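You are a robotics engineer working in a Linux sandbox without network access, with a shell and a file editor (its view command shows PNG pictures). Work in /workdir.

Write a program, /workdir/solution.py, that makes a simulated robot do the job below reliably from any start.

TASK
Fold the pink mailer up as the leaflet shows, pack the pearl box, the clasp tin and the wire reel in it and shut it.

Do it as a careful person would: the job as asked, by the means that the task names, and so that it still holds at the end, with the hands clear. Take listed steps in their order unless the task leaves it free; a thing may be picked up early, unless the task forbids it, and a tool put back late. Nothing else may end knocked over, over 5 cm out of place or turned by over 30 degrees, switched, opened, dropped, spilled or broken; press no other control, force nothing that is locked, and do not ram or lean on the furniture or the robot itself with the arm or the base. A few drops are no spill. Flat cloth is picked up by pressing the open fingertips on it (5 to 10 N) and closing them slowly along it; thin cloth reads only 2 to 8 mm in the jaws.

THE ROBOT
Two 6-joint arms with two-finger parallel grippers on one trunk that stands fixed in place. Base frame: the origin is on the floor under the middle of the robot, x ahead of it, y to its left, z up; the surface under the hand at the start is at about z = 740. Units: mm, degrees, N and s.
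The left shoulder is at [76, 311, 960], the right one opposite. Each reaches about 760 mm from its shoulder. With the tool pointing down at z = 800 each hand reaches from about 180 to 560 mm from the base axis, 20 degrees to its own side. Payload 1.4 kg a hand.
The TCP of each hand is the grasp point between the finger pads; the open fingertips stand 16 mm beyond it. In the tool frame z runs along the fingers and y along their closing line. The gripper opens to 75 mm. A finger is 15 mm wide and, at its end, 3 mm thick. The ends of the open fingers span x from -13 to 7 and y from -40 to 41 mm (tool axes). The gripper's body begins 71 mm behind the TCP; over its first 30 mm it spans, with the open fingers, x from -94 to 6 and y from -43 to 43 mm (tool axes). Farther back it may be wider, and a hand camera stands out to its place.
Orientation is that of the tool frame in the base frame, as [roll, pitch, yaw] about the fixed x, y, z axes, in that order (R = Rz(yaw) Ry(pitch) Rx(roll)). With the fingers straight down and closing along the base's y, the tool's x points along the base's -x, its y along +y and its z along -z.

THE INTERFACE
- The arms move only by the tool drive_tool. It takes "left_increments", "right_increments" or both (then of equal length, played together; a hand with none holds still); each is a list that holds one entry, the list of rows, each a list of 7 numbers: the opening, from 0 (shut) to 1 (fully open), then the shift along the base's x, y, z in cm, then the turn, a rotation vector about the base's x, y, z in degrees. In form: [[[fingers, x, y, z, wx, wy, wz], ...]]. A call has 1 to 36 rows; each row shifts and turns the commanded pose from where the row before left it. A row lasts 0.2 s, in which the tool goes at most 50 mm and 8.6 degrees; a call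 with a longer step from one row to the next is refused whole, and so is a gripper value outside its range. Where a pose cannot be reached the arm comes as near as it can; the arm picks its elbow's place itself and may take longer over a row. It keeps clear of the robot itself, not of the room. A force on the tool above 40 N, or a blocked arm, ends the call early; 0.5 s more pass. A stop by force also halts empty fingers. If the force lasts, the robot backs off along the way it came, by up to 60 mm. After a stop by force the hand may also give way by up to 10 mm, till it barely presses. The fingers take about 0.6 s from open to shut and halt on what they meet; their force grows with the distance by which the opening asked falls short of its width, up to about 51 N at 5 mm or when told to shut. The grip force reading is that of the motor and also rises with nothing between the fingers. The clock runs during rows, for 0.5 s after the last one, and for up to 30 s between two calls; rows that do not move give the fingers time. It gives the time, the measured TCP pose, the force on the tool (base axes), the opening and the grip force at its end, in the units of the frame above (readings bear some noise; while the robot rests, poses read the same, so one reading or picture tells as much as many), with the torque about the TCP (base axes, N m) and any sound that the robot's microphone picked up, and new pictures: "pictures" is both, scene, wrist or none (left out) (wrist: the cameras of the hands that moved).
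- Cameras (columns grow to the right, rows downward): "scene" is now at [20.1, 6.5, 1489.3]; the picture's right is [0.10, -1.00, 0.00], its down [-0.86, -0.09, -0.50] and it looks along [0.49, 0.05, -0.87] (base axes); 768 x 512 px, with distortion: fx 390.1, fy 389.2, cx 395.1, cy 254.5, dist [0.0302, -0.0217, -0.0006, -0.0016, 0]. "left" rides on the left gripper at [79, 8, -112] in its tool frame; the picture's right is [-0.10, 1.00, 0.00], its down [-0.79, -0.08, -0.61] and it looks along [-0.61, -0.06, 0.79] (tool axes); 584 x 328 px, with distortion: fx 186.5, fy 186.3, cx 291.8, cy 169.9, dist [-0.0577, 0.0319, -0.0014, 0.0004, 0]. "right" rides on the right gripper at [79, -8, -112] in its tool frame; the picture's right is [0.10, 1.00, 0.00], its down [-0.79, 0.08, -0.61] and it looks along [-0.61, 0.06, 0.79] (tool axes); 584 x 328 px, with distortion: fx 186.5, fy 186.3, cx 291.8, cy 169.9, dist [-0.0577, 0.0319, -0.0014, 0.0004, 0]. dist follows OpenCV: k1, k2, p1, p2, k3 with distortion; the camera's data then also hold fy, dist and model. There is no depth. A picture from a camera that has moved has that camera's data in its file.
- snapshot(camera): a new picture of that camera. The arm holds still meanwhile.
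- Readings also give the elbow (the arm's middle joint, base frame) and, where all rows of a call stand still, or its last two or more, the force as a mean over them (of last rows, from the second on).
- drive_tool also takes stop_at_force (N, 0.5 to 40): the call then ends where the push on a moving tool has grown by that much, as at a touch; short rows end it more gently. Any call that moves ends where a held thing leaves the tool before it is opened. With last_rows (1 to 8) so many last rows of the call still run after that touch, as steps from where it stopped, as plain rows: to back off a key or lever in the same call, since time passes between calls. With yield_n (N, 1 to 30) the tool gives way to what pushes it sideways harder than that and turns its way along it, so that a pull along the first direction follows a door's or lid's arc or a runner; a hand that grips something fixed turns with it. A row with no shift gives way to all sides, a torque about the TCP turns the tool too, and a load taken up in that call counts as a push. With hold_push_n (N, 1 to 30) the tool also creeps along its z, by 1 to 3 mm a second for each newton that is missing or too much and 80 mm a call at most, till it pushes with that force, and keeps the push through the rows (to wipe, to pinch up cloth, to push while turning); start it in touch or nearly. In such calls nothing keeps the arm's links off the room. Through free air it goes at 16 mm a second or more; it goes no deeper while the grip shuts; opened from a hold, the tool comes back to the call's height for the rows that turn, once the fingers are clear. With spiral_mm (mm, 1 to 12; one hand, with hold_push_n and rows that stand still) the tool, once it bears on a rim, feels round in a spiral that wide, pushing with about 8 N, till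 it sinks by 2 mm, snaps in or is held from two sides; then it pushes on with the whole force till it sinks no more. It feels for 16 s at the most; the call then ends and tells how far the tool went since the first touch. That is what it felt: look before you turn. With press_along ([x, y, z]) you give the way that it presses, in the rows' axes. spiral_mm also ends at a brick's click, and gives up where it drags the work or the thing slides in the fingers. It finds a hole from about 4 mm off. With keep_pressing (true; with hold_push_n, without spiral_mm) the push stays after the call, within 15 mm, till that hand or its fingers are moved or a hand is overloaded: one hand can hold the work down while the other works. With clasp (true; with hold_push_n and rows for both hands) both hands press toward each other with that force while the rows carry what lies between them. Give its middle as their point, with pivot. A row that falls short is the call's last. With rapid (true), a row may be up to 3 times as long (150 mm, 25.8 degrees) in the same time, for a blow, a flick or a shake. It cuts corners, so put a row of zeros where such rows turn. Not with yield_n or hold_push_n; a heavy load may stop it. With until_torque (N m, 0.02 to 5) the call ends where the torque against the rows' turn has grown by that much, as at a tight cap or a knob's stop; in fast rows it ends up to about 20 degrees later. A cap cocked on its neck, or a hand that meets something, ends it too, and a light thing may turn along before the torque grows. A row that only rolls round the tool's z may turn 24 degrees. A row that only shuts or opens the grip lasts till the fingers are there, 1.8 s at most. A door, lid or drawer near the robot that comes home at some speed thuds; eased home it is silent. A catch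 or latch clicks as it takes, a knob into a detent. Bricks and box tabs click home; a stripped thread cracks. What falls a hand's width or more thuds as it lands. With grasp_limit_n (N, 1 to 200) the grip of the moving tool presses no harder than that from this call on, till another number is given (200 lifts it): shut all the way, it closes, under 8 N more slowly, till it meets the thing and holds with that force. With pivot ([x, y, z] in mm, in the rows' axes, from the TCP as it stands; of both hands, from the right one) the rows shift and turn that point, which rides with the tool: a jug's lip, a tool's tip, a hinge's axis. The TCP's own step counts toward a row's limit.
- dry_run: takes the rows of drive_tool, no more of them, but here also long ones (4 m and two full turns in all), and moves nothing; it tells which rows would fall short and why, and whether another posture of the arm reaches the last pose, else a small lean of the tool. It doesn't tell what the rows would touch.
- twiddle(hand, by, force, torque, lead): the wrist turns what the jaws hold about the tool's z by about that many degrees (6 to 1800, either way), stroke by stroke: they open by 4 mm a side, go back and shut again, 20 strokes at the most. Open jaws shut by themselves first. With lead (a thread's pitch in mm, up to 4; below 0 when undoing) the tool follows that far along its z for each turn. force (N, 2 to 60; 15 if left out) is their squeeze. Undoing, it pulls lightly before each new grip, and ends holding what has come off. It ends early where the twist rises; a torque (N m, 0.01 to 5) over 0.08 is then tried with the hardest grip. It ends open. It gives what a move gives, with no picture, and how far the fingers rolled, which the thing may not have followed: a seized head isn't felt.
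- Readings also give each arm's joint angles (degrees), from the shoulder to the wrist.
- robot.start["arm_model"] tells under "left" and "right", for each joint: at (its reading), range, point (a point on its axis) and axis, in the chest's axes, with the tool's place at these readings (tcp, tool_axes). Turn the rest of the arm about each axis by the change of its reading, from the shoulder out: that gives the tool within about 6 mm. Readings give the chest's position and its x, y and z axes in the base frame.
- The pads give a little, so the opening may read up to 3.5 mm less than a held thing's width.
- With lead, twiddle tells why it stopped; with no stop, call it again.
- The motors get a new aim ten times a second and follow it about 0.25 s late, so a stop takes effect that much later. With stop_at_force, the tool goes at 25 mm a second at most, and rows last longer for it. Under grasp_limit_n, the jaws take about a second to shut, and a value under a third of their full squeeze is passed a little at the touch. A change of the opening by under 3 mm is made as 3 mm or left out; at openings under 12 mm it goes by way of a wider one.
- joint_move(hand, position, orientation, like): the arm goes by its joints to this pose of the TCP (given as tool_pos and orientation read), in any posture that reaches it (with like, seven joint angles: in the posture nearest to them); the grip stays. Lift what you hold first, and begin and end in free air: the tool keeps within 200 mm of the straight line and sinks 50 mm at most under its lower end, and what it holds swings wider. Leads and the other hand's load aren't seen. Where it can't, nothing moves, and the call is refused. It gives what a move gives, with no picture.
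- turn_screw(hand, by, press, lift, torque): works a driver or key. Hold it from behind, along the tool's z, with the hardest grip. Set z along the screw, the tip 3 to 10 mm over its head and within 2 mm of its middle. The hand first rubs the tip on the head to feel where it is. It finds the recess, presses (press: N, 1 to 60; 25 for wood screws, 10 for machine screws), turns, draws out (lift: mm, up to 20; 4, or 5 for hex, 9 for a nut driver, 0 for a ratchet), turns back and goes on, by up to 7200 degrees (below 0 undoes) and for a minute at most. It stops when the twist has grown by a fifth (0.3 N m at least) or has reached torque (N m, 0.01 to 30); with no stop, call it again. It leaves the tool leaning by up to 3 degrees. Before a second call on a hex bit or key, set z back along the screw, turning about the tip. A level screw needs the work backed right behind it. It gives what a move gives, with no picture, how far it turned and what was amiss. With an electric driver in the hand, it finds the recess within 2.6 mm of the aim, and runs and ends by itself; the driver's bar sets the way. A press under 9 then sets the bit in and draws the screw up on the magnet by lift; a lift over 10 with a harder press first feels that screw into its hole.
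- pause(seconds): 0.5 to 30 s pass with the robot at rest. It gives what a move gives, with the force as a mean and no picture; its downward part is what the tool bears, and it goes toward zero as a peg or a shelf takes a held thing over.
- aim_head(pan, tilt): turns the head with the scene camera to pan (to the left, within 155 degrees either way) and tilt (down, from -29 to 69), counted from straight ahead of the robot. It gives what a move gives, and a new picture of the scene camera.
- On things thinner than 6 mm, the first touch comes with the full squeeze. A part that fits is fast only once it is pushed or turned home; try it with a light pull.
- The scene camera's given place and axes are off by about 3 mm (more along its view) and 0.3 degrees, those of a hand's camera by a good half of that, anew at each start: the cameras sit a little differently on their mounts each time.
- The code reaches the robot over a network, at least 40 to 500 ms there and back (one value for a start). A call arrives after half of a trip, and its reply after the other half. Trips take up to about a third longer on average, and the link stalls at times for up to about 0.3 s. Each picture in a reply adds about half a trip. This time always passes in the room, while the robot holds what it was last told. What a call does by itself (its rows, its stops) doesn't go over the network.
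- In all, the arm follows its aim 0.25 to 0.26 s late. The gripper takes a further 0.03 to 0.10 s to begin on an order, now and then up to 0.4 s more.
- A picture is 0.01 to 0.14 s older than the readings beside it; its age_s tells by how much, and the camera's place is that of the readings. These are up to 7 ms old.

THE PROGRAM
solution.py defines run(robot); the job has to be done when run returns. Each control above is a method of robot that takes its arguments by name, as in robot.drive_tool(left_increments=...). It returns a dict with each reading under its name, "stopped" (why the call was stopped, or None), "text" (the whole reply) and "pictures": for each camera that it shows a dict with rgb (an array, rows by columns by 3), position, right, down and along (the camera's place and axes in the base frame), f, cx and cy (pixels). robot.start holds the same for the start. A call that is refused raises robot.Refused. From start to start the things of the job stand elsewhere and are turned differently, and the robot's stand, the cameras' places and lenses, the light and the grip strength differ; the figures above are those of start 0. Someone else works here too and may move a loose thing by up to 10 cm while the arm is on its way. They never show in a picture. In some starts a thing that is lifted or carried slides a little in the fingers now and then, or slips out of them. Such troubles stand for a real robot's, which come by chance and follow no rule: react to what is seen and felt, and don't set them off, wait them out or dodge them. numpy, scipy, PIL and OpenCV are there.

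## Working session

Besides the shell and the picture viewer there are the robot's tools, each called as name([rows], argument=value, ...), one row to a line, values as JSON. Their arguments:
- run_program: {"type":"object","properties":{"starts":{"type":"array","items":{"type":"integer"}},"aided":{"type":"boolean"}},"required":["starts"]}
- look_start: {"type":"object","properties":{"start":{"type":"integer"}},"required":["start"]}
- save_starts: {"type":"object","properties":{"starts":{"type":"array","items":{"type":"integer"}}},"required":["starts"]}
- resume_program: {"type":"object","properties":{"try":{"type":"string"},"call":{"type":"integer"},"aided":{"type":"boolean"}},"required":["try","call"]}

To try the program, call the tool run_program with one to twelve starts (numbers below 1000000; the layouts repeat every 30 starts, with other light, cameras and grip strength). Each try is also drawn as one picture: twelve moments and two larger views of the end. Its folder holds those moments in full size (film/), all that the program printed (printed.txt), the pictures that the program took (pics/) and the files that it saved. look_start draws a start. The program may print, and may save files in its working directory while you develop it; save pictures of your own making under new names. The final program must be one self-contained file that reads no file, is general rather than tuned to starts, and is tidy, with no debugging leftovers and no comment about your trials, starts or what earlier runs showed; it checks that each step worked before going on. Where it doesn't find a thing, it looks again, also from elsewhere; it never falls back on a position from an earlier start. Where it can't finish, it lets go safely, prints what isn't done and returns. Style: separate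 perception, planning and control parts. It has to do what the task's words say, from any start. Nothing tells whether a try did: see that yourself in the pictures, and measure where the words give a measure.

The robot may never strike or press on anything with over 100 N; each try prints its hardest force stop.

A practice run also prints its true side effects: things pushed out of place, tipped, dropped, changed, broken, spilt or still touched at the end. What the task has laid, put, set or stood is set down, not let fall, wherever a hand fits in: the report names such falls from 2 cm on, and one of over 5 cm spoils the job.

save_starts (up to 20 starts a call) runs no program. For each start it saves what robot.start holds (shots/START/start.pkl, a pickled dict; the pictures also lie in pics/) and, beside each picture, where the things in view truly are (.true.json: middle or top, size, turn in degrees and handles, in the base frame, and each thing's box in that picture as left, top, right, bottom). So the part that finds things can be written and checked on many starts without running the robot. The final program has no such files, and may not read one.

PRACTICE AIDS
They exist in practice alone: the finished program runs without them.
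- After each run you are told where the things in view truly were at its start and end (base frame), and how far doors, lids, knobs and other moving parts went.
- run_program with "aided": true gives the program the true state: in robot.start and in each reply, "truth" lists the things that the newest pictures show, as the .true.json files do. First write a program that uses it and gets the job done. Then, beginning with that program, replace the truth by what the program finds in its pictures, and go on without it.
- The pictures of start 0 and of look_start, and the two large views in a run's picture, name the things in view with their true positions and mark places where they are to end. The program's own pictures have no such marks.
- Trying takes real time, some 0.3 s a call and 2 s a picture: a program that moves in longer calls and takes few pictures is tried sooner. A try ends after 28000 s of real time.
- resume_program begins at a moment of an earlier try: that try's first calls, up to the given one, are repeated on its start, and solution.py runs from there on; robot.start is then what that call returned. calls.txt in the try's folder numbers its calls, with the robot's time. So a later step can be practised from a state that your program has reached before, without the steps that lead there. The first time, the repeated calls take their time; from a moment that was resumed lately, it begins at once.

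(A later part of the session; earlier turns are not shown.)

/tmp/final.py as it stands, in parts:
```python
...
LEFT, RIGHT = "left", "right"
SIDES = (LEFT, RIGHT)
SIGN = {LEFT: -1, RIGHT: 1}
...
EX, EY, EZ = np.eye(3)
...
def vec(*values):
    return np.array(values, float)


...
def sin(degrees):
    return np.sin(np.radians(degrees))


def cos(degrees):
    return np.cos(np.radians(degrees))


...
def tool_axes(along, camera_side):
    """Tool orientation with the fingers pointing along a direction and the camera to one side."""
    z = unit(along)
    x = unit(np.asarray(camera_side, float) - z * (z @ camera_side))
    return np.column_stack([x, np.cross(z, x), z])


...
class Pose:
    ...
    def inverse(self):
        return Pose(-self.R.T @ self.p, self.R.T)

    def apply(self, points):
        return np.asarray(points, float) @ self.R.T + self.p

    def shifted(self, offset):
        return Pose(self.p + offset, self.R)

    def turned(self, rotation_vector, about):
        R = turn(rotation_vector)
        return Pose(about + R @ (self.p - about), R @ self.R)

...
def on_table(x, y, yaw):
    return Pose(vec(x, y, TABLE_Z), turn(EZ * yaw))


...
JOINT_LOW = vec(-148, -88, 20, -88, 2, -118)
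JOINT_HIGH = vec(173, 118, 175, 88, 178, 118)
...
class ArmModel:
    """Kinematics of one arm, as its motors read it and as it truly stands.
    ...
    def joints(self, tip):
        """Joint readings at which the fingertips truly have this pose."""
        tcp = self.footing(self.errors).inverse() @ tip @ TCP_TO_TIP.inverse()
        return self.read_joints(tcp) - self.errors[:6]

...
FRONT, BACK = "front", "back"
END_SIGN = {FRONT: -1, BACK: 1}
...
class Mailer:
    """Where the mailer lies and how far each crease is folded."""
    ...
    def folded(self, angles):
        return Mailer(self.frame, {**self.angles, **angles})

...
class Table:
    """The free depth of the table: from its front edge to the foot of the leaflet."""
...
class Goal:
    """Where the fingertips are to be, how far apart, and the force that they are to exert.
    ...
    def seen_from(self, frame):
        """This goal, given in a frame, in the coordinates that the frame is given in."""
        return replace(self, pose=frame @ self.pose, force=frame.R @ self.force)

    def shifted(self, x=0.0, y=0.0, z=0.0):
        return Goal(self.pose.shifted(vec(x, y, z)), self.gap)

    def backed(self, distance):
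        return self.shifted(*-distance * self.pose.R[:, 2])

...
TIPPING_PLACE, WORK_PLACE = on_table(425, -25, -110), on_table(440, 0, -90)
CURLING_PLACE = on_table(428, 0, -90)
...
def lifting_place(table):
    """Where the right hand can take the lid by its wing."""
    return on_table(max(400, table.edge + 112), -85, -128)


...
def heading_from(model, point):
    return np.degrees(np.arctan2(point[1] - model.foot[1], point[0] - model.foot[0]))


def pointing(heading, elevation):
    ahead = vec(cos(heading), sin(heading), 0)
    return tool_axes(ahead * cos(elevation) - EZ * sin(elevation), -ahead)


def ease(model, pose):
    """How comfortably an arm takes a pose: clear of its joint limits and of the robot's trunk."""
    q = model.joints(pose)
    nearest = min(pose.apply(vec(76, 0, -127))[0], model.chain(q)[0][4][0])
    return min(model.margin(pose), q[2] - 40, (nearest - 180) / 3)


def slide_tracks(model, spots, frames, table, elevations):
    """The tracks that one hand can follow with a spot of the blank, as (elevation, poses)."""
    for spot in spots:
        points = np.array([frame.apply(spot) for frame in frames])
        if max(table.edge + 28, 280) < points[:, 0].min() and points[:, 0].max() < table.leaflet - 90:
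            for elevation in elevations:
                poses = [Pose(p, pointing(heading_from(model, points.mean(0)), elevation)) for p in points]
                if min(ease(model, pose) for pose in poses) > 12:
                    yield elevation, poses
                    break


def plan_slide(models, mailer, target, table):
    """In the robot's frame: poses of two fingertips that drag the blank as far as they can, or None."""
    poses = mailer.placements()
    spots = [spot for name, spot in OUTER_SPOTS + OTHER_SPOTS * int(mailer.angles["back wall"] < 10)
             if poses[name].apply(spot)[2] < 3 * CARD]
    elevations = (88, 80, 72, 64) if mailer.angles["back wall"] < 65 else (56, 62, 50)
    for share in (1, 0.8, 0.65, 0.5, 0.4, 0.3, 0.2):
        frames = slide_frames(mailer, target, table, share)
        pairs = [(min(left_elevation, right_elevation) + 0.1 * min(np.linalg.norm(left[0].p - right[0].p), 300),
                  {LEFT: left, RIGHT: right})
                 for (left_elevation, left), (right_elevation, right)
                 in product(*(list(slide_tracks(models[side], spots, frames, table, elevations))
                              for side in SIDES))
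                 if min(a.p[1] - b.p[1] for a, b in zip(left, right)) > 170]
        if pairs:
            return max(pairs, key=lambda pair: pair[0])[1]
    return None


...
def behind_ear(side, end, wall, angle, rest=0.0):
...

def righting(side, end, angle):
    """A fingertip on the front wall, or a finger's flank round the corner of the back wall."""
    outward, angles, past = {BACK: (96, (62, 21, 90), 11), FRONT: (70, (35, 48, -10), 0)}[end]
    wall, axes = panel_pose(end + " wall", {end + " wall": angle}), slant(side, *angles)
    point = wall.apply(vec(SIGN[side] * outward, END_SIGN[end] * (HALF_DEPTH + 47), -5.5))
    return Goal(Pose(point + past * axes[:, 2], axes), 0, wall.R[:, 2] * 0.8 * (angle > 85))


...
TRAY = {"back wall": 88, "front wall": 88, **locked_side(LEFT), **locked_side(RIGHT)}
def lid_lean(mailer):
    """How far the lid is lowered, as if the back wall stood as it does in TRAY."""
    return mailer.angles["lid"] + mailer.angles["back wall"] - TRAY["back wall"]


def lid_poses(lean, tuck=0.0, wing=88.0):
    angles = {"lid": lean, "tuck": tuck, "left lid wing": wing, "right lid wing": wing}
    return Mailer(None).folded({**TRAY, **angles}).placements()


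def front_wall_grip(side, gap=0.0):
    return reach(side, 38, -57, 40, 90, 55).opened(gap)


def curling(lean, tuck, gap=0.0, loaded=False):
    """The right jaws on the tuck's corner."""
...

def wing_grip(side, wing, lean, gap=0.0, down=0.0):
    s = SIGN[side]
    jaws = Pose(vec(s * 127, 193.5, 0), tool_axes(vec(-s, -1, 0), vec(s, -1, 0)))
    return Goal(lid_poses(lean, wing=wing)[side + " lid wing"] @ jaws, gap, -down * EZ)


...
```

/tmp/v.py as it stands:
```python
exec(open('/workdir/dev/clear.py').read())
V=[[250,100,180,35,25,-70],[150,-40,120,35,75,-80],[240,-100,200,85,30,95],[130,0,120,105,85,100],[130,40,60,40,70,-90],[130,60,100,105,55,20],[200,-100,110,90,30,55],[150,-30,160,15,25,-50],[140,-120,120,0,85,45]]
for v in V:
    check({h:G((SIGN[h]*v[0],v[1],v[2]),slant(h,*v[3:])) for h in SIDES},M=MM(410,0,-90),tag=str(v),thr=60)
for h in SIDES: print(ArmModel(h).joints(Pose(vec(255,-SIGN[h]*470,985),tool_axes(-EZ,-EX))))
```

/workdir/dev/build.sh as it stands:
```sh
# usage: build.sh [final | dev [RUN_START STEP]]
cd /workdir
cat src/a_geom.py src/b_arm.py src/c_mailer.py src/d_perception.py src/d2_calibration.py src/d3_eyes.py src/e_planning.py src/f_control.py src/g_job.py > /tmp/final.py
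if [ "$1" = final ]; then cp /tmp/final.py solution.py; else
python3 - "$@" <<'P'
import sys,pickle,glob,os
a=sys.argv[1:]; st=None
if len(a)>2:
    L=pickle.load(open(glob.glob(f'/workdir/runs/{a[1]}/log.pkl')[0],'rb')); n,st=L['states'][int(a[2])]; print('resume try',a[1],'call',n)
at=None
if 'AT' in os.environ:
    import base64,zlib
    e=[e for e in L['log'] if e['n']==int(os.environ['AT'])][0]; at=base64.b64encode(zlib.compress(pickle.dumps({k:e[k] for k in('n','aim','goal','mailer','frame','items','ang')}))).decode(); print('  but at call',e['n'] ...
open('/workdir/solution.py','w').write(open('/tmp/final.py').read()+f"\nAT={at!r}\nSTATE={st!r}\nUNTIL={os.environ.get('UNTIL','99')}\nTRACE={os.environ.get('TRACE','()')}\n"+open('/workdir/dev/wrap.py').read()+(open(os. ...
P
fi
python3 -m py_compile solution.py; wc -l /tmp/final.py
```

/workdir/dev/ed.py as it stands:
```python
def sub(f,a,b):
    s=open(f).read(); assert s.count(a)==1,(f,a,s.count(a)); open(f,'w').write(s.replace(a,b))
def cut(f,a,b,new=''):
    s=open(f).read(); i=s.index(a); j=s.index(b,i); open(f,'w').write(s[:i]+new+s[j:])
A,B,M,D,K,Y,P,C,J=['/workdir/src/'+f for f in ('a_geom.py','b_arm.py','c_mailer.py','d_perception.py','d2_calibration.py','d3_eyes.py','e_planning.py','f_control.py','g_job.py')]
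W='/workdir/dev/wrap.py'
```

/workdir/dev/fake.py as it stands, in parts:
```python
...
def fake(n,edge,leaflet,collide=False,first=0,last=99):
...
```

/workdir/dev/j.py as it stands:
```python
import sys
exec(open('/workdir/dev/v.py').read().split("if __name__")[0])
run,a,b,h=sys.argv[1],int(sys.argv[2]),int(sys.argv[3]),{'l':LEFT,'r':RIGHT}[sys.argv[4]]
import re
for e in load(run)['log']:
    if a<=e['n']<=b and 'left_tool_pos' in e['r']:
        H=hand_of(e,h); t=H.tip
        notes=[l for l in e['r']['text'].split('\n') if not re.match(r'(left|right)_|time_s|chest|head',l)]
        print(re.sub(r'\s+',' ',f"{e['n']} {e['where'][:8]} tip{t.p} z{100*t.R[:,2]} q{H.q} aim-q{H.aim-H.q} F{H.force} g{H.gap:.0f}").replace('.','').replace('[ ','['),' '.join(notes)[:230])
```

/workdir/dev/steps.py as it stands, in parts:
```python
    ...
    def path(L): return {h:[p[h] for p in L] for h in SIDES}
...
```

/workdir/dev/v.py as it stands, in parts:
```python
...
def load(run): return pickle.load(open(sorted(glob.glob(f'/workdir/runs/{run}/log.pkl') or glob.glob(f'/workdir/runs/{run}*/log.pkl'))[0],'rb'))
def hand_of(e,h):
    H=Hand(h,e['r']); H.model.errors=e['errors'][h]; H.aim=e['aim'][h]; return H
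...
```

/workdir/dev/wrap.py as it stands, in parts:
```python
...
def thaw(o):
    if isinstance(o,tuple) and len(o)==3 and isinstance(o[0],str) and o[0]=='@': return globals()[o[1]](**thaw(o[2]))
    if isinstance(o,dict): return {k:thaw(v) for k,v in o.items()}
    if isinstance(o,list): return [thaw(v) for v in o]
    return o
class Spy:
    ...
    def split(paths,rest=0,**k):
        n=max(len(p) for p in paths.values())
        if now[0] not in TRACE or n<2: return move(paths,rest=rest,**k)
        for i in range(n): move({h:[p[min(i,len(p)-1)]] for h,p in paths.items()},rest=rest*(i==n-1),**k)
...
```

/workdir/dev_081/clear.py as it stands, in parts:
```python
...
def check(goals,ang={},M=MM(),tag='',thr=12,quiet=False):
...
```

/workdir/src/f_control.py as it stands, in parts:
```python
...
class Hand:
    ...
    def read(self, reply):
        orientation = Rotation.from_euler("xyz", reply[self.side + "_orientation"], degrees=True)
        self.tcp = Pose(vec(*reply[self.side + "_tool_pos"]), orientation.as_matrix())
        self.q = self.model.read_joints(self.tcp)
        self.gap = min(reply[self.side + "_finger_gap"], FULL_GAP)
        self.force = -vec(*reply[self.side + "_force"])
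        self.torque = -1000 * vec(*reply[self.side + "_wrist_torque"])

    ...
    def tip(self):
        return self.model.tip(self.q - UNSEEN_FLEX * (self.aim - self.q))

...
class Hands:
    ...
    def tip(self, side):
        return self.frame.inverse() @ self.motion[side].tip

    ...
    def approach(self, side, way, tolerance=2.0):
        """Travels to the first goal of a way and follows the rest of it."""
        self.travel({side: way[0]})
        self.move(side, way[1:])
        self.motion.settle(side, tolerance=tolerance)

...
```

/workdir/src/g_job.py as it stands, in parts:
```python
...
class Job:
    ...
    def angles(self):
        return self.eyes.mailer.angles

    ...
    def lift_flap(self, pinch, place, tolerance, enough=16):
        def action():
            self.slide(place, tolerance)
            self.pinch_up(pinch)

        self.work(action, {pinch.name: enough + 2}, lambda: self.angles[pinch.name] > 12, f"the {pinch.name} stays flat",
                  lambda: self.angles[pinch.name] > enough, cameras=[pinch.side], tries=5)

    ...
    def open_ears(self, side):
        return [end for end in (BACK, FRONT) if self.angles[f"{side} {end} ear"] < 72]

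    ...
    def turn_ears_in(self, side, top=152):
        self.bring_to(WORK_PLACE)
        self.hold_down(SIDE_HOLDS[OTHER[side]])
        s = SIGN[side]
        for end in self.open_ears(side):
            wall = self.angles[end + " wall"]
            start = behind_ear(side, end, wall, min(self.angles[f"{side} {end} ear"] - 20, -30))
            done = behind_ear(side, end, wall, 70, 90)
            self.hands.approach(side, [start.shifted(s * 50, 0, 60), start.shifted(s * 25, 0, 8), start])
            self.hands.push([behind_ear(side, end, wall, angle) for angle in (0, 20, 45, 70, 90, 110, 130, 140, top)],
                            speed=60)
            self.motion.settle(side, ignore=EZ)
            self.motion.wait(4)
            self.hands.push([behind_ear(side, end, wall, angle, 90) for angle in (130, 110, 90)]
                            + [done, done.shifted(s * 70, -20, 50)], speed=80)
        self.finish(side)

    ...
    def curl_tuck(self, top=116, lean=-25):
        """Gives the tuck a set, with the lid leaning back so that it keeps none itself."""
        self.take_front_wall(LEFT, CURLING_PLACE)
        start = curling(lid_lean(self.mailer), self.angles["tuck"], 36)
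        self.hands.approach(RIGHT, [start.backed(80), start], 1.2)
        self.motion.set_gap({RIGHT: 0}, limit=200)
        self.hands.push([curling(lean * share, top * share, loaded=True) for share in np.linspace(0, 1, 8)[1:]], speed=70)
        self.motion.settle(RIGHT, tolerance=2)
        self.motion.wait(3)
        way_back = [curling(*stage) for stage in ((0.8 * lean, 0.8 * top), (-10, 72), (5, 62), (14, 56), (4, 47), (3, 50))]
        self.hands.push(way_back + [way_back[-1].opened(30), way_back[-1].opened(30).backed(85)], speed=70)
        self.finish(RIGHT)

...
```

```bash
cd /workdir && cat > /tmp/t.py <<'E'
exec(open('/workdir/dev/fake.py').read().split("def where")[0])
m=ArmModel(RIGHT)
F=CURLING_PLACE
for yaw in (0,-15,-25,-35):
  for roll in (0,0.6):
    o=[]
    for lean in (-5,-12,-20,-28):
        g=curling(lean,0,44); g=Goal(g.pose.turned(EX*lean*roll,g.pose.p).turned(EZ*yaw,g.pose.p),44); o.append([m.joints(k.seen_from(F).pose)[2:] for k in (g.backed(70),g)])
    print(yaw,roll,*[' '.join(map(str,k))+' |' for k in o])
E
python3 /tmp/t.py; sed -n 1,60p dev/clear.py
```

```text
0 0 [68. 74. 22. 86.] [ 82.  44.  22. 108.] | [51. 87. 22. 86.] [ 69.  56.  21. 107.] | [ 14. 112.  23.  87.] [ 51.  73.  20. 106.] | [ 14. 117.  23.  87.] [ 14.  99.  20. 105.] |
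0 0.6 [65. 78. 22. 86.] [ 80.  47.  22. 108.] | [41. 99. 23. 86.] [ 64.  66.  21. 107.] | [ 14. 122.  23.  87.] [ 34.  93.  19. 105.] | [ 14. 131.  23.  88.] [ 14. 116.  18. 103.] |
-15 0 [108.  19.  24. 126.] [111.  -3.  30. 143.] | [ 99.  28.  23. 127.] [104.   4.  27. 145.] | [ 89.  38.  21. 128.] [ 95.  12.  24. 148.] | [ 77.  49.  19. 129.] [ 86.  19.  22. 151.] |
-15 0.6 [107.  22.  24. 126.] [110.  -1.  29. 144.] | [ 95.  36.  21. 128.] [101.   9.  25. 149.] | [ 80.  53.  18. 129.] [ 91.  20.  20. 154.] | [ 61.  73.  15. 127.] [ 80.  31.  16. 158.] |
-25 0 [126.  -8.  32. 147.] [122. -22.  39. 157.] | [119.  -3.  29. 151.] [117. -18.  36. 162.] | [112.   2.  26. 155.] [110. -14.  32. 167.] | [104.   7.  23. 159.] [104. -11.  29. 173.] |
-25 0.6 [125.  -6.  31. 149.] [122. -21.  37. 160.] | [117.   1.  26. 154.] [116. -16.  33. 167.] | [108.   9.  22. 161.] [109. -12.  27. 177.] | [ 99.  16.  17. 168.] [ 102.  -10.   22. -172.] |
-35 0 [138. -25.  43. 162.] [130. -34.  50. 168.] | [133. -23.  39. 167.] [125. -32.  46. 173.] | [127. -21.  36. 172.] [120. -30.  43. 180.] | [121. -20.  32. 179.] [ 114.  -29.   39. -173.] |
-35 0.6 [138. -25.  41. 164.] [130. -34.  49. 170.] | [132. -22.  36. 172.] [125. -31.  43. 180.] | [ 125.  -20.   30. -178.] [ 119.  -31.   38. -169.] | [ 119.  -21.   25. -166.] [ 114.  -33.   32. -156.] |
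# offline clearance checker
exec(''.join(open('/workdir/src/'+f).read() for f in ('a_geom.py','b_arm.py','c_mailer.py','f_control.py')))
np.set_printoptions(precision=0, suppress=True, linewidth=200)
exec(open('/workdir/dev/steps.py').read())
def MM(cx=400,cy=0,yaw=-90): return Pose(vec(cx,cy,740),turn(EZ*yaw))
def _box(x,y,z,st=9):
    g=[np.linspace(a,b,max(2,int((b-a)/st)+2)) for a,b in (x,y,z)]
    P=np.stack(np.meshgrid(*g),-1).reshape(-1,3); m=np.zeros(len(P),bool)
    for k,(a,b) in enumerate((x,y,z)): m|=(P[:,k]==a)|(P[:,k]==b)
    return P[m]
def _cyl(a,b,r,st=12):
    a=vec(*a);b=vec(*b);d=unit(b-a);u=unit(np.cross(d,vec(.3,.5,.81)));v=np.cross(d,u)
    return np.array([a+(b-a)*t+r*(u*cos(p)+v*sin(p)) for t in np.linspace(0,1,int(np.linalg.norm(b-a)/st)+2) for p in np.linspace(0,360,max(4,int(6.3*r/st)),endpoint=False)])
import functools
@functools.lru_cache(None)
def hand_parts(h,gap):
    def fing(ds):
        F=[]
        for d in ds:
            th=3+d*0.17
            for x in np.linspace(-5-0.95*d,4,int(d/7)+3):
                for y in (0,th):
                    F+=[(x,gap/2+y,-d),(x,-gap/2-y,-d)]
        return np.array(F)
    cy=-8*SIGN[h]
    return dict(tip=fing([0,4,8]),finger=fing(np.linspace(16,87,13)),body=_box((-97,3),(-43,43),(-117,-87)),motor=_cyl((-47,0,-117),(-47,0,-215),31),
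                cam=np.vstack([_box((62,92),(cy-13,cy+13),(-150,-124)),_cyl((-20,0,-150),(70,cy,-138),5)]))
def hand_pts(h,g,M):
    m=ArmModel(h); w=M@g.pose; q=m.joints(w); pts=m.chain(q)[0]; Mi=M.inverse()
    P={k:g.pose.apply(v) for k,v in hand_parts(h,g.gap).items()}
    P['wrist']=Mi.apply(_cyl(pts[4]+0.35*(pts[4]-pts[3]),pts[3]+0.4*(pts[3]-pts[4]),36)); P['fore']=Mi.apply(_cyl(pts[3],pts[3]+0.8*(pts[2]-pts[3]),36,18))
    ax=m.chain(q)[1][4]*-SIGN[h]
    P['j5']=Mi.apply(_cyl(pts[4]+ax*30,pts[4]+ax*100,31))
    return P,q
def pdist(P,name,pose):
    L=pose.inverse().apply(P); O=PANELS[name].outline[:,:2]; A=O; B=np.roll(O,-1,0); E=B-A; D=L[:,None,:2]-A
    t=np.clip((D*E).sum(-1)/(E*E).sum(-1),0,1); d=np.linalg.norm(D-t[...,None]*E,axis=-1).min(1)
    ins=(((A[:,1]>L[:,1:2])!=(B[:,1]>L[:,1:2]))&(L[:,:1]<A[:,0]+(L[:,1:2]-A[:,1])*E[:,0]/(E[:,1]+1e-9))).sum(1)%2==1
    d[ins]=0; r=np.hypot(d,L[:,2]).min()-1.5
    z=L[ins,2]
    if len(z) and z.min()<0<z.max() and r<5: r=-min(-z.min(),z.max())
    return r
def check(goals,ang={},M=MM(),tag='',thr=12,quiet=False):
    from scipy.spatial import cKDTree
    pl=Mailer(M).folded(ang).placements(); H={}; out=[]; o=''
    OL={n:pl[n].apply(PANELS[n].outline) for n in PANELS}; lo={n:v.min(0) for n,v in OL.items()}; hi={n:v.max(0) for n,v in OL.items()}
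    for h,g in goals.items():
        H[h],q=hand_pts(h,g,M); m=ArmModel(h); w=g.seen_from(M); d=1.06*m.wind_up(q,w.force,w.pose.apply(w.contact))
        mg=min(m.margin(w.pose),(q+d-JOINT_LOW).min(),(JOINT_HIGH-q-d).min(),q[2]-35)
        o+=f' {h[0]} q{q} mg{mg:.0f} wind{np.linalg.norm(m.read_tcp(q).p-m.read_tcp(q+d).p):.0f}'; out.append((mg+5,h[0]+'.joint'))
        for k,P in H[h].items():
            if k=='tip': continue
            lo_,hi_=P.min(0),P.max(0)
            if k!='finger': out.append((P[:,2].min(),f'{h[0]}.{k}-table'))
            W=M.apply(P); out.append((np.hypot(np.maximum(W[:,0]-156,0),np.maximum(abs(W[:,2]-886)-7,0)).min(),f'{h[0]}.{k}-plate'))
            for n in PANELS:
                if ((lo[n]-hi_)>35).any() or ((lo_-hi[n])>35).any(): continue
                if k=='finger' and pl[n].apply(PANELS[n].outline)[:,2].max()<4: continue
                out.append((pdist(P,n,pl[n])+(5 if k=='finger' else 0),f'{h[0]}.{k}-{n}'))
    if len(H)==2:
```

```bash
cd /workdir && tail -22 runs/127_start10/verbose.txt | cut -c1-150; for r in 117_start2 119_start55 119_start39 119_start6; do grep -A3 -E "^-- 10" runs/$r/verbose.txt | cut -c1-120; grep -E "ROW" runs/$r/verbose.txt | tail -1 | cut -c1-140; done; cat dev/relook.py 2>/dev/null | head -30; ls dev
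```

```text
359 take_front_wall [438.   0.] -90 d[-3.  1.] 0 t0
363 bring_to [438.  -0.] -90 d[-3.  1.] -0 t0
401 attempt [437.  -0.] -90 d[-3.  1.] 0 t0 LBE 91/90 LFE 97/87 BW 83/80 FW 78/77 lid -25/-21
439 attempt [437.  -0.] -90 d[-3.  1.] 0 t0 RBE 93/90 RFE 90/90 BW 85/82 FW 78/77 lid -25/-21
-- 7 rolling and locking the left side wall 439 929.2
502 attempt [439.  -0.] -90 d[-2. -0.] 0 t0 LOW 89/90 LWT 76/81 LIW 85/98 BW 92/88 FW 87/88 lid -27/-21 LLW -3/0
-- 8 rolling and locking the right side wall 502 1045.7
538 attempt [439.  -1.] -90 d[-1.  0.] -0 t0 ROW 89/90 RWT 74/82 RIW 104/98 BW 94/89? FW 88/89 lid -28/-21 RLW -16/-14
-- 9 packing the three things 538 1117.0
 setback 570 pick ('the item has been moved',)
575 pack [438.  -1.] -90 d[-2. -0.] -0 t0
-- 10 shutting the lid 589 1219.5
592 shut [437.  -1.] -91 d[-2. -0.] -0 t0 lid -28/-21 tuck 1/-1 LLW -2/0 RLW -16/-14
605 take_front_wall [429.  -0.] -89 d[-3. -1.] 1 t0
 setback 607 curl_tuck ('a pose is out of reach',)
617 attempt [429.   1.] -90 d[-3. -0.] 0 t0 lid -29/-21 tuck 4/-1
626 take_front_wall [427.  -0.] -89 d[-2. -1.] -0 t0
 setback 628 curl_tuck ('a pose is out of reach',)
638 attempt [427.   1.] -89 d[-2. -0.] -0 t0 lid -28/-20 tuck 4/-1
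651 take_front_wall [429.  -1.] -90 d[-2. -1.] 0 t0
 setback 654 curl_tuck ('a pose is out of reach',)
664 attempt [429.   0.] -90 d[-2.  0.] 0 t0 lid -28/-20 tuck 4/-1
-- 10 shutting the lid 651 1489.1
654 shut [435.  -1.] -93 d[ 8. -2.] -0 t0 lid -23/-18 tuck 1/-1 LLW -2/0 RLW -10/-10
665 take_front_wall [429.   1.] -89 d[ 8. -3.] -0 t0
687 attempt [429.   2.] -89 d[ 8. -2.] 1 t0 lid -4/-4 tuck 53/55
600 attempt [438.  -1.] -92 d[ 8. -2.] -0 t0 ROW 89/90 RWT 79/84 RIW 95/96 BW 93/89? FW 89/89 lid -22/-18 RLW -11/-10
-- 10 shutting the lid 614 1259.7
617 shut [429.  -2.] -92 d[1. 2.] -0 t0 lid -26/-19 tuck -1/-1 LLW -3/0 RLW -11/-10
629 take_front_wall [427.   0.] -89 d[2. 1.] 1 t0
653 attempt [426.   1.] -90 d[2. 2.] 0 t0 lid -9/-6 tuck 53/54
558 attempt [435.  -0.] -91 d[2. 3.] 0 t0 ROW 89/90 RWT 67/83 RIW 96/96 BW 94/89? FW 89/89 lid -25/-18 RLW -11/-10
-- 10 shutting the lid 526 1189.1
529 shut [438.  -3.] -92 d[1. 0.] 1 t0 lid -24/-16 tuck 3/-1 LLW -3/0 RLW -16/-12
537 take_front_wall [428.   1.] -90 d[1. 0.] 0 t0
558 attempt [427.   2.] -90 d[0. 1.] 0 t0 lid -10/-5 tuck 56/56
484 attempt [441.  -2.] -91 d[0. 1.] 1 t0 ROW 90/90 RWT 89/83 RIW 97/96 BW 95/89? FW 89/89 lid -23/-15 RLW -16/-12
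-- 10 shutting the lid 577 1214.9
580 shut [441. -15.] -91 d[0. 6.] -0 t0 lid -23/-15 tuck 1/-1 LLW -4/0 RLW -15/-11
590 take_front_wall [427.  -3.] -91 d[-0.  4.] 0 t0
609 attempt [427.  -2.] -91 d[0. 5.] 0 t0 lid -7/-2 tuck 54/54
515 attempt [445. -14.] -90 d[-1.  6.] -0 t0 ROW 89/90 RWT 93/84 RIW 99/95 BW 95/89 FW 89/89 lid -23/-15 RLW -16/-11
build.sh
c1.py
c2.py
c3.py
c4.py
c5.py
c6.py
c7.py
cal.pkl
calib.txt
cam.py
clear.py
e1.py
e10.py
e11.py
e12.py
e13.py
e14.py
e15.py
e16.py
e17.py
e18.py
e19.py
e2.py
e20.py
e21.py
e22.py
e23.py
e24.py
e25.py
e26.py
e27.py
e28.py
e29.py
e3.py
e30.py
e31.py
e32.py
e33.py
e34.py
e35.py
e36.py
e37.py
e38.py
e39.py
e4.py
e5.py
e6.py
e7.py
e8.py
e9.py
ed.py
fake.py
fakeall.py
flat.py
h.py
items.py
j.py
kin.py
lags.py
last.sh
lay.py
lib0.py
lib1.py
mk.sh
model.py
mont.py
off.py
p0.py
pinches.py
pr.sh
replay.py
snaps.py
steps.py
t.py
t1.py
t2.py
t3.py
t4.py
t5.py
tables.json
tips.py
v.py
wrap.py
x0.py
x1.py
x2.py
x3.py
x4.py
x5.py
x6.py
x7.py
```

```bash
cd /workdir && cat > /tmp/t.py <<'E'
exec(open('/workdir/dev/fake.py').read().split("def where")[0])
m=ArmModel(RIGHT)
F=CURLING_PLACE
for lean in (-30,-22,-12,5,20,28):
    for w in (3,12):
        g=wing_grip(RIGHT,w,lean,56)
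        print(lean,w,[m.joints(k.seen_from(F).pose) for k in (g.backed(45),g)],[(round(d),n) for d,n in check({RIGHT:g,LEFT:front_wall_grip(LEFT)},{**TRAY,'lid':lean,'right lid wing':-12},F,quiet=True)[:4] if 'l.' not in n[:2]])
E
python3 /tmp/t.py
```

```text
-30 3 [array([  5.,  76.,  14., 115.,  43., -80.]), array([  8.,  78.,  14., 109.,  42., -75.])] [(-16, 'r.joint'), (18, 'r.finger-right lid wing')]
-30 12 [array([  5.,  73.,  14., 108.,  45., -66.]), array([  9.,  76.,  14., 102.,  44., -61.])] [(-16, 'r.joint'), (11, 'r.finger-right lid wing')]
-22 3 [array([  5.,  73.,  14., 109.,  43., -79.]), array([  9.,  75.,  14., 103.,  43., -74.])] [(-16, 'r.joint'), (18, 'r.finger-right lid wing')]
-22 12 [array([  6.,  70.,  14., 103.,  45., -65.]), array([  9.,  64.,  33.,  86.,  45., -60.])] [(3, 'r.joint'), (11, 'r.finger-right lid wing')]
-12 3 [array([  6.,  58.,  37.,  90.,  44., -78.]), array([  9.,  54.,  52.,  76.,  44., -73.])] [(17, 'r.joint'), (18, 'r.finger-right lid wing')]
-12 12 [array([  6.,  44.,  61.,  72.,  46., -65.]), array([ 10.,  44.,  68.,  61.,  47., -59.])] [(11, 'r.finger-right lid wing')]
5 3 [array([  7.,  28.,  87.,  52.,  46., -77.]), array([ 11.,  30.,  91.,  42.,  47., -71.])] [(18, 'r.finger-right lid wing')]
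5 12 [array([  8.,  20.,  99.,  39.,  49., -64.]), array([ 12.,  25., 101.,  29.,  50., -58.])] [(11, 'r.finger-right lid wing')]
20 3 [array([  8.,  11., 115.,  26.,  48., -76.]), array([ 13.,  17., 116.,  16.,  51., -70.])] [(18, 'r.finger-right lid wing')]
20 12 [array([  9.,   6., 125.,  13.,  51., -63.]), array([ 14.,  13., 124.,   3.,  54., -58.])] [(11, 'r.finger-right lid wing')]
28 3 [array([  9.,   5., 128.,  11.,  50., -76.]), array([ 14.,  12., 127.,   1.,  53., -70.])] []
28 12 [array([ 10.,   1., 137.,  -2.,  53., -63.]), array([ 15.,  10., 135., -12.,  57., -59.])] [(11, 'r.finger-right lid wing')]
```

```bash
cd /workdir && cat > /tmp/t.py <<'E'
exec(open('/workdir/dev/fake.py').read().split("def where")[0])
m=ArmModel(RIGHT); ml=ArmModel(LEFT)
def curl(lean,tuck,a):
    poses=lid_poses(lean,tuck)
    return Goal(poses["tuck"] @ Pose(vec(62,267,0), tool_axes(-vec(sin(a), cos(a), 0), vec(-cos(a), sin(a), 0))))
res=[]
G={}
for a in (52,58,63,68):
    G[a]=[curl(l,0,a).backed(b) for l in (-26,-10) for b in (0,50)]+[curl(-25*s,116*s,a) for s in (0.14,0.3,0.45,0.6,0.8,1)]+[curl(*s,a) for s in ((-10,72),(5,62),(14,56),(3,50))]+[curl(3,50,a).backed(85)]
for x,y,yaw,a in product((405,415,428),(-40,0,40,80),(-110,-102,-96,-90,-82),G):
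    F=on_table(x,y,yaw); Q=np.array([m.joints(g.seen_from(F).pose) for g in G[a]])
    mg=min((Q-JOINT_LOW).min(),(JOINT_HIGH-Q).min(),Q[:,2].min()-38,Q[:,4].min()-12)
    res.append((round(mg,1),x,y,yaw,a,Q.min(0)[2:],Q.max(0)[2:],round(ease(ml,front_wall_grip(LEFT).seen_from(F).pose))))
res.sort(key=lambda r:-r[0])
for r in res[:10]: print(*r)
for r in [r for r in res if r[1]>=415 and abs(r[2])<50][:6]: print(*r)
print([r for r in res if r[1:5]==(428,0,-90,68)])
E
python3 /tmp/t.py
```

```text
0.6 405 0 -96 63 [ 54. -86.  24.  90.] [149.  85.  44. 117.] 57
0.3 428 -40 -102 63 [ 57. -88.  24.  90.] [150.  84.  44. 117.] 55
-0.3 415 0 -96 63 [ 47. -85.  24.  90.] [146.  88.  44. 117.] 57
-2.1 415 -40 -102 63 [ 64. -90.  24.  90.] [153.  82.  44. 117.] 56
-3.2 405 -40 -102 68 [ 75. -89.  19.  90.] [153.  73.  38. 121.] 56
-3.2 415 -40 -102 68 [ 71. -87.  19.  90.] [150.  75.  38. 121.] 56
-3.3 428 -40 -102 68 [ 66. -85.  19.  90.] [147.  77.  38. 121.] 55
-3.3 428 0 -96 68 [ 49. -80.  19.  90.] [140.  84.  37. 121.] 57
-3.6 405 40 -90 68 [ 41. -78.  19.  90.] [137.  87.  37. 122.] 50
-3.6 428 -40 -102 58 [ 48. -90.  28.  90.] [153.  92.  51. 114.] 55
0.3 428 -40 -102 63 [ 57. -88.  24.  90.] [150.  84.  44. 117.] 55
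-0.3 415 0 -96 63 [ 47. -85.  24.  90.] [146.  88.  44. 117.] 57
-2.1 415 -40 -102 63 [ 64. -90.  24.  90.] [153.  82.  44. 117.] 56
-3.2 415 -40 -102 68 [ 71. -87.  19.  90.] [150.  75.  38. 121.] 56
-3.3 428 -40 -102 68 [ 66. -85.  19.  90.] [147.  77.  38. 121.] 55
-3.3 428 0 -96 68 [ 49. -80.  19.  90.] [140.  84.  37. 121.] 57
[(np.float64(-24.2), 428, 0, -90, 68, array([ 14., -75.,  19.,  82.]), array([134., 111.,  30., 107.]), 59)]
```

```bash
cd /workdir && python3 - <<'E'
exec(open('/workdir/dev/ed.py').read())
sub(P,"def wing_grip(side, wing, lean",'''def way_onto_tuck(lean, tuck):
    """For a lid that leans back out of reach, the jaws stay short of it and open wider."""
    short = np.clip((-lean - 10) / 2, 0, 9)
    start = curling(lean + short, tuck, 38 + 4 * short)
    entry = start.backed(75).pose
    return [Goal(entry.turned(-7 * EZ, entry.p), start.gap), start]


def wing_grip(side, wing, lean''')
sub(J,'''        start = curling(lid_lean(self.mailer), self.angles["tuck"], 36)
        self.hands.approach(RIGHT, [start.backed(80), start], 1.2)
''','''        self.hands.approach(RIGHT, way_onto_tuck(lid_lean(self.mailer), self.angles["tuck"]), 1.2)
''')
sub(P,"def righting(side, end, angle):",'''def way_behind_ear(side, end, wall, angle):
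    start = behind_ear(side, end, wall, min(angle - 20, -30)).shifted(y=0.75 * END_SIGN[end] * max(0, -angle - 24))
    return [start.shifted(SIGN[side] * 50, 0, 60), start.shifted(SIGN[side] * 25, 0, 8), start]


def righting(side, end, angle):''')
sub(J,'''        s = SIGN[side]
        for end in self.open_ears(side):
            wall = self.angles[end + " wall"]
            start = behind_ear(side, end, wall, min(self.angles[f"{side} {end} ear"] - 20, -30))
            done = behind_ear(side, end, wall, 70, 90)
            self.hands.approach(side, [start.shifted(s * 50, 0, 60), start.shifted(s * 25, 0, 8), start])
''','''        for end in (BACK, FRONT) if BACK in self.open_ears(side) else (FRONT,):
            wall = self.angles[end + " wall"]
            done = behind_ear(side, end, wall, 70, 90)
            self.hands.approach(side, way_behind_ear(side, end, wall, min(0, self.angles[f"{side} {end} ear"])))
''')
sub(J,"[done, done.shifted(s * 70, -20, 50)]","[done, done.shifted(SIGN[side] * 70, -20, 50)]")
E
sh dev/build.sh final; for a in "45 49" "88 91" "276 280"; do python3 dev/j.py 127_start4 $a r | cut -c1-135; done; python3 - <<'E'
import pickle
L=pickle.load(open('/workdir/runs/127_start4/log.pkl','rb'))['log']
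for e in L:
    if e['n'] in (90,279): print(e['r']['text'][:900]); print()
E
```

```text
2302 /tmp/final.py
45 drag tip[440 43 814] z[27 17 -95] q[41 56 58 53 93 15] aim-q[0 1 -1 0 0 0] F[-3 -1 0] g0 left joints allow a turn about the tool's z
47 drag tip[439 43 750] z[26 16 -95] q[41 60 64 42 93 15] aim-q[-0 1 -0 -0 -0 0] F[2 2 -1] g0 left joints allow a turn about the tool's
48 drag tip[426 -94 749] z[31 21 -93] q[27 39 106 18 88 2] aim-q[-12 -5 15 -0 1 -12] F[-0 0 -0] g0 left joints allow a turn about the t
49 slide tip[423 -102 747] z[30 19 -93] q[27 39 106 19 88 2] aim-q[-0 -0 0 -0 -0 -0] F[0 0 -0] g0 left joints allow a turn about the to
88 seat_pin tip[311 -30 743] z[6 42 -91] q[43 30 123 11 74 -39] aim-q[-0 1 -0 -1 0 0] F[2 2 -6] g75 right joints allow a turn about the
89 seat_pin tip[313 -31 743] z[8 41 -91] q[43 31 123 11 76 -39] aim-q[-0 6 1 2 0 1] F[5 3 -24] g74 right joints allow a turn about the 
90 seat_pin tip[317 -27 745] z[8 42 -90] q[43 31 123 10 76 -39] aim-q[-1 5 1 1 2 0] F[1 0 0] g68 right joints allow a turn about the to
91 attempt tip[316 -29 743] z[8 41 -91] q[43 31 123 10 76 -39] aim-q[0 -0 0 -0 -0 0] F[0 -1 -1] g68 left joints allow a turn about the 
276 drag tip[364 -148 811] z[50 25 -83] q[24 9 138 3 89 5] aim-q[0 0 -0 0 1 0] F[-0 1 -2] g0 left joints allow a turn about the tool's 
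278 drag tip[363 -149 748] z[50 25 -83] q[25 22 142 -14 89 6] aim-q[0 0 -0 0 1 0] F[0 0 -1] g0 left joints allow a turn about the tool'
279 drag tip[370 -148 746] z[53 25 -81] q[25 24 142 -17 90 6] aim-q[-1 9 -15 7 -1 -1] F[-0 0 1] g0 left joints allow a turn about the t
280 slide tip[374 -147 746] z[53 25 -81] q[25 24 142 -17 90 6] aim-q[0 0 -0 0 0 0] F[-0 -0 0] g0 left joints allow a turn about the too
time_s: 235.7
left_tool_pos: [259.9, 478.0, 1000.3]
left_orientation: [178.3, 3.3, 177.5]
left_force: [-0.7, 0.0, 0.4]
left_wrist_torque: [0.01, 0.05, 0.05]
left_finger_gap: 74.7
left_gripper_force: 0.1
left_joint angles: [-36.2, 3.1, 0.0, 96.4, 76.9, 89.3, -38.7]
left_elbow: [88.0, 320.1, 1224.0]
right_tool_pos: [308.3, -47.6, 754.0]
right_orientation: [179.7, 21.7, -95.5]
right_force: [-1.1, -0.2, -0.2]
right_wrist_torque: [0.02, -0.02, 0.02]
right_finger_gap: 67.8
right_gripper_force: 0.1
right_joint angles: [43.2, 30.5, 0.0, 122.7, 10.4, 75.6, -39.3]
right_elbow: [172.1, -195.0, 1187.1]
right joints allow a turn about the tool's z of: [160.0, -80.0]
chest position: [-0.1, 0.2, 960.1]
chest axes: [[1.0, 0.0, 0.0], [0.0, 1.0, 0.0], [0.0, 0.0, 1.0]]
head pan, tilt: [-0.1, 55.1]
stops so far: 2, the hardest at 40 N
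stopped in row 2 (right hand): the force on the tool passed its limit at 

time_s: 681.2
left_tool_pos: [483.0, 73.3, 776.6]
left_orientation: [-179.5, 39.2, 153.6]
left_force: [-1.4, 0.8, 0.7]
left_wrist_torque: [-0.06, -0.03, -0.02]
left_finger_gap: 0.0
left_gripper_force: 34.7
left_joint angles: [28.3, 38.0, 0.0, 110.4, -7.7, 90.7, 1.5]
left_elbow: [220.8, 213.0, 1167.8]
right_tool_pos: [361.0, -156.1, 751.1]
right_orientation: [176.5, 31.3, -161.9]
right_force: [0.1, -0.5, -0.8]
right_wrist_torque: [0.0, 0.0, 0.02]
right_finger_gap: 0.0
right_gripper_force: 0.1
right_joint angles: [24.8, 23.9, 0.0, 141.9, -17.3, 90.0, 5.7]
right_elbow: [175.0, -246.9, 1201.0]
left joints allow a turn about the tool's z of: [120.0, -120.0]
right joints allow a turn about the tool's z of: [110.0, -130.0]
chest position: [-0.1, 0.2, 960.1]
chest axes: [[1.0, 0.0, 0.0], [0.0, 1.0, 0.0], [0.0, 0.0, 1.0]]
head pan, tilt: [-0.1, 55.1]
stops so far: 4, the hardest at 40 N
stopped i
```

```bash
cd /workdir && cat > /tmp/t.py <<'E'
import sys; sys.argv=['']
exec(open('/workdir/dev/v.py').read().split("if __name__")[0])
import os
for run in sorted(glob.glob('/workdir/runs/1[12][0-9]_*')):
    if not os.path.exists(run+'/log.pkl'): continue
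    L=load(os.path.basename(run))['log']; o=[]
    for i,e in enumerate(L):
        st=e['r'].get('stopped') or ''
        if '40 N' in st:
            h=RIGHT if 'right' in st else LEFT; a=hand_of(L[i-1],h); b=hand_of(e,h); g=thaw(e['goal'][h])
            print(os.path.basename(run),e['n'],e['where'],st[11:30],'from',a.tip.p,'z',100*a.tip.R[:,2],'F',a.force,'goal',g.pose.p-a.tip.p,'got',b.tip.p-a.tip.p,'q',a.q,'g',a.gap,b.gap)
print(st); print([e['r']['stopped'] for e in load('127_start4')['log'] if e['n']==90])
E
python3 /tmp/t.py | sed 's/\. / /g; s/  */ /g; s/\.\]/]/g'
```

```text
Traceback (most recent call last):
  File "/tmp/t.py", line 10, in <module>
    h=RIGHT if 'right' in st else LEFT; a=hand_of(L[i-1],h); b=hand_of(e,h); g=thaw(e['goal'][h])
                                          ~~~~~~~^^^^^^^^^^
  File "<string>", line 5, in hand_of
  File "<string>", line 1406, in __init__
  File "<string>", line 1411, in read
KeyError: 'right_orientation'
```

```bash
cd /workdir && sed -i "s/a=hand_of(L\[i-1\],h)/a=hand_of([k for k in L[:i] if 'left_tool_pos' in k['r']][-1],h)/" /tmp/t.py && python3 /tmp/t.py | sed 's/\. / /g; s/  */ /g; s/\.\]/]/g'
```

```text
110_start0 449 roll_side row 2 (right hand): from [432 -57 747] z [ 47 12 -88] F [ 1 1 -13] goal [-2 -1 -4] got [5 3 4] q [ 34 39 108 8 100 28] g 0.0 0.0
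111_start0 430 right_wall row 24 (right hand) from [429 -60 747] z [ 46 11 -88] F [ 3 2 -16] goal [ 1 2 -4] got [5 2 5] q [ 34 39 108 9 100 28] g 0.0 0.0
117_start14 101 seat_pinch row 2 (right hand): from [335 -43 742] z [ 6 42 -91] F [ 4 2 -22] goal [2 0 0] got [8 4 4] q [ 41 31 122 8 73 -45] g 74.7 62.4
117_start14 267 drag row 6 (right hand): from [ 404 -157 749] z [ 51 22 -83] F [-1 0 0] goal [56 27 -6] got [11 3 -2] q [ 22 25 136 -15 90 2] g 0.0 0.0
117_start2 307 drag row 6 (right hand): from [ 439 -135 748] z [ 51 23 -83] F [-0 -0 -0] goal [21 5 -5] got [10 4 0] q [ 23 31 125 -9 89 4] g 0.0 9.9
119_start44 83 seat_pinch row 2 (right hand): from [334 -43 741] z [ 5 42 -91] F [ 6 3 -23] goal [2 0 0] got [7 4 5] q [ 40 31 122 8 73 -48] g 74.4 64.6
119_start44 123 seat_pinch row 2 (right hand): from [332 -41 741] z [ 5 42 -90] F [ 6 4 -22] goal [2 0 0] got [10 2 4] q [ 41 31 122 8 73 -46] g 74.5 61.6
119_start44 303 drag row 6 (right hand): from [ 426 -135 747] z [ 51 22 -83] F [-1 -1 1] goal [34 5 -4] got [9 0 0] q [ 24 30 128 -12 90 3] g 0.0 0.0
119_start55 271 drag row 7 (right hand): from [ 437 -141 749] z [ 52 21 -83] F [0 1 1] goal [23 11 -6] got [10 4 -2] q [ 24 32 124 -8 93 -6] g 0.0 0.0
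127_start4 48 drag row 19 (right hand) from [439 43 750] z [ 26 16 -95] F [ 2 2 -1] goal [ -44 -241 -7] got [ -13 -137 -1] q [41 60 64 42 93 15] g 0.3 0.3
127_start4 90 seat_pinch row 2 (right hand): from [313 -31 743] z [ 8 41 -91] F [ 5 3 -24] goal [2 0 0] got [3 4 3] q [ 43 31 123 11 76 -39] g 74.4 67.8
127_start4 106 seat_pinch row 2 (right hand): from [317 -27 742] z [ 9 41 -91] F [ 5 4 -21] goal [2 0 0] got [4 5 3] q [ 43 31 123 10 76 -39] g 74.7 68.4
127_start4 279 drag row 6 (right hand): from [ 363 -149 748] z [ 50 25 -83] F [ 0 0 -1] goal [57 19 -5] got [ 7 1 -2] q [ 25 22 142 -14 89 6] g 0.0 0.0
127_start4 293 drag row 6 (right hand): from [ 368 -147 748] z [ 51 24 -83] F [ 0 -0 -0] goal [52 17 -5] got [ 7 1 -1] q [ 25 23 141 -13 90 5] g 0.0 0.0

['stopped in row 2 (right hand): the force on the tool passed its limit at 40 N (the readings are from after the stop); the commanded pose is now the measured one']
```

```bash
cd /workdir && python3 - <<'E'
exec(open('/workdir/dev/ed.py').read())
cut(P,"def slide_tracks(","def plan_slide",'''def slide_tracks(model, spots, frames, table, elevations):
    """The tracks that one hand can follow with a spot of the blank, as (elevation, poses).

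    A slanted finger digs in if it is pushed ahead, so it then points inward, across its way.
    """
    for spot in spots:
        points = np.array([frame.apply(spot) for frame in frames])
        if max(table.edge + 28, 280) < points[:, 0].min() and points[:, 0].max() < table.leaflet - 90:
            straight, (x, y, _) = heading_from(model, points.mean(0)), points[-1] - points[0]
            headings = sorted((straight, straight + 60 * model.sign),
                              key=lambda heading: max(0.5 * np.hypot(x, y), x * cos(heading) + y * sin(heading)))
            for elevation, heading in product(elevations, headings):
                poses = [Pose(p, pointing(heading if elevation < 70 else straight, elevation)) for p in points]
                if min(ease(model, pose) for pose in poses) > 12:
                    yield elevation, poses
                    break


''')
sub(J,"cameras=[pinch.side], tries=5)","cameras=[pinch.side], tries=8)")
E
sh dev/build.sh final; cat > /tmp/t.py <<'E'
exec(open('/workdir/dev/fake.py').read().split("def where")[0])
models={s:ArmModel(s) for s in SIDES}
for edge in (190,290,340):
  for bw,start,target in ((85,TIPPING_PLACE,WORK_PLACE),(85,on_table(432,-10,-99),WORK_PLACE),(85,on_table(400,30,-90),WORK_PLACE),(53,None,TIPPING_PLACE)):
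    T=Table(edge,edge+480); m=Mailer(start or lifting_place(T)).folded({'back wall':bw,'lid':-15*(bw>60),'front wall':25,'left inner wall':19,'right inner wall':19,'left back ear':-30,'right back ear':-25})
    tr=plan_slide(models,m,target,T); F=m.frame
    print(edge,bw,[(h[0],(F.inverse()@tr[h][0]).p[:2],tr[h][-1].p[:2]-tr[h][0].p[:2],100*tr[h][0].R[:,2]) for h in SIDES],[(round(d),n) for d,n in check({h:Goal(F.inverse()@tr[h][0]) for h in SIDES},m.angles,F,quiet=True)[:2]])
E
python3 /tmp/t.py | sed 's/array//g; s/\.,/,/g; s/  */ /g; s/\.\]/]/g'
```

```text
2308 /tmp/final.py
190 85 [('l', ([-130, -20]), ([-31, 26]), ([ 50, -24, -83])), ('r', ([130, 20]), ([61, 24]), ([ 7, 56, -83]))] [(9, 'r.body-right lid wing'), (20, 'r.j5-right lid wing')]
190 85 [('l', ([-130, -20]), ([-13, 8]), ([ 51, -24, -83])), ('r', ([130, 20]), ([29, 12]), ([ 7, 56, -83]))] [(12, 'r.body-right lid wing'), (23, 'r.body-lid')]
190 85 [('l', ([-130, -20]), ([ 40, -30]), ([ 5, -56, -83])), ('r', ([130, 20]), ([ 40, -30]), ([ 50, 24, -83]))] [(21, 'r.body-right lid wing'), (32, 'l.finger-left inner wall')]
190 53 [('l', ([-130, -20]), ([-14, 74]), ([ 15, -9, -98])), ('r', ([130, 20]), ([64, 46]), ([ 3, 1, -100]))] [(15, 'r.body-lid'), (21, 'r.body-right lid wing')]
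290 85 [('l', ([-130, -20]), ([-31, 26]), ([ 50, -24, -83])), ('r', ([130, 20]), ([61, 24]), ([ 7, 56, -83]))] [(9, 'r.body-right lid wing'), (20, 'r.j5-right lid wing')]
290 85 [('l', ([-130, -20]), ([-13, 8]), ([ 51, -24, -83])), ('r', ([130, 20]), ([29, 12]), ([ 7, 56, -83]))] [(12, 'r.body-right lid wing'), (23, 'r.body-lid')]
290 85 [('l', ([-130, -20]), ([ 40, -30]), ([ 5, -56, -83])), ('r', ([130, 20]), ([ 40, -30]), ([ 50, 24, -83]))] [(21, 'r.body-right lid wing'), (32, 'l.finger-left inner wall')]
290 53 [('l', ([-130, -20]), ([-16, 74]), ([ 15, -9, -98])), ('r', ([130, 20]), ([62, 46]), ([ 3, 1, -100]))] [(15, 'r.body-lid'), (21, 'r.body-right lid wing')]
340 85 [('l', ([-130, -20]), ([-31, 26]), ([ 50, -24, -83])), ('r', ([130, 20]), ([61, 24]), ([ 7, 56, -83]))] [(9, 'r.body-right lid wing'), (20, 'r.j5-right lid wing')]
340 85 [('l', ([-130, -20]), ([-13, 8]), ([ 51, -24, -83])), ('r', ([130, 20]), ([29, 12]), ([ 7, 56, -83]))] [(12, 'r.body-right lid wing'), (23, 'r.body-lid')]
340 85 [('l', ([-130, -20]), ([ 40, -30]), ([ 5, -56, -83])), ('r', ([130, 20]), ([ 40, -30]), ([ 50, 24, -83]))] [(21, 'r.body-right lid wing'), (32, 'l.finger-left inner wall')]
340 53 [('l', ([-130, -20]), ([-66, 74]), ([ 27, -15, -95])), ('r', ([130, 20]), ([12, 46]), ([ 3, 1, -100]))] [(14, 'r.body-lid'), (19, 'r.body-right lid wing')]
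```

```bash
cd /workdir && sed -i 's/straight + 60 \* model.sign/straight + 45 * model.sign/' src/e_planning.py && sh dev/build.sh dev 127_start4 5
```

```text
resume try 127_start4 call 275
2308 /tmp/final.py
```

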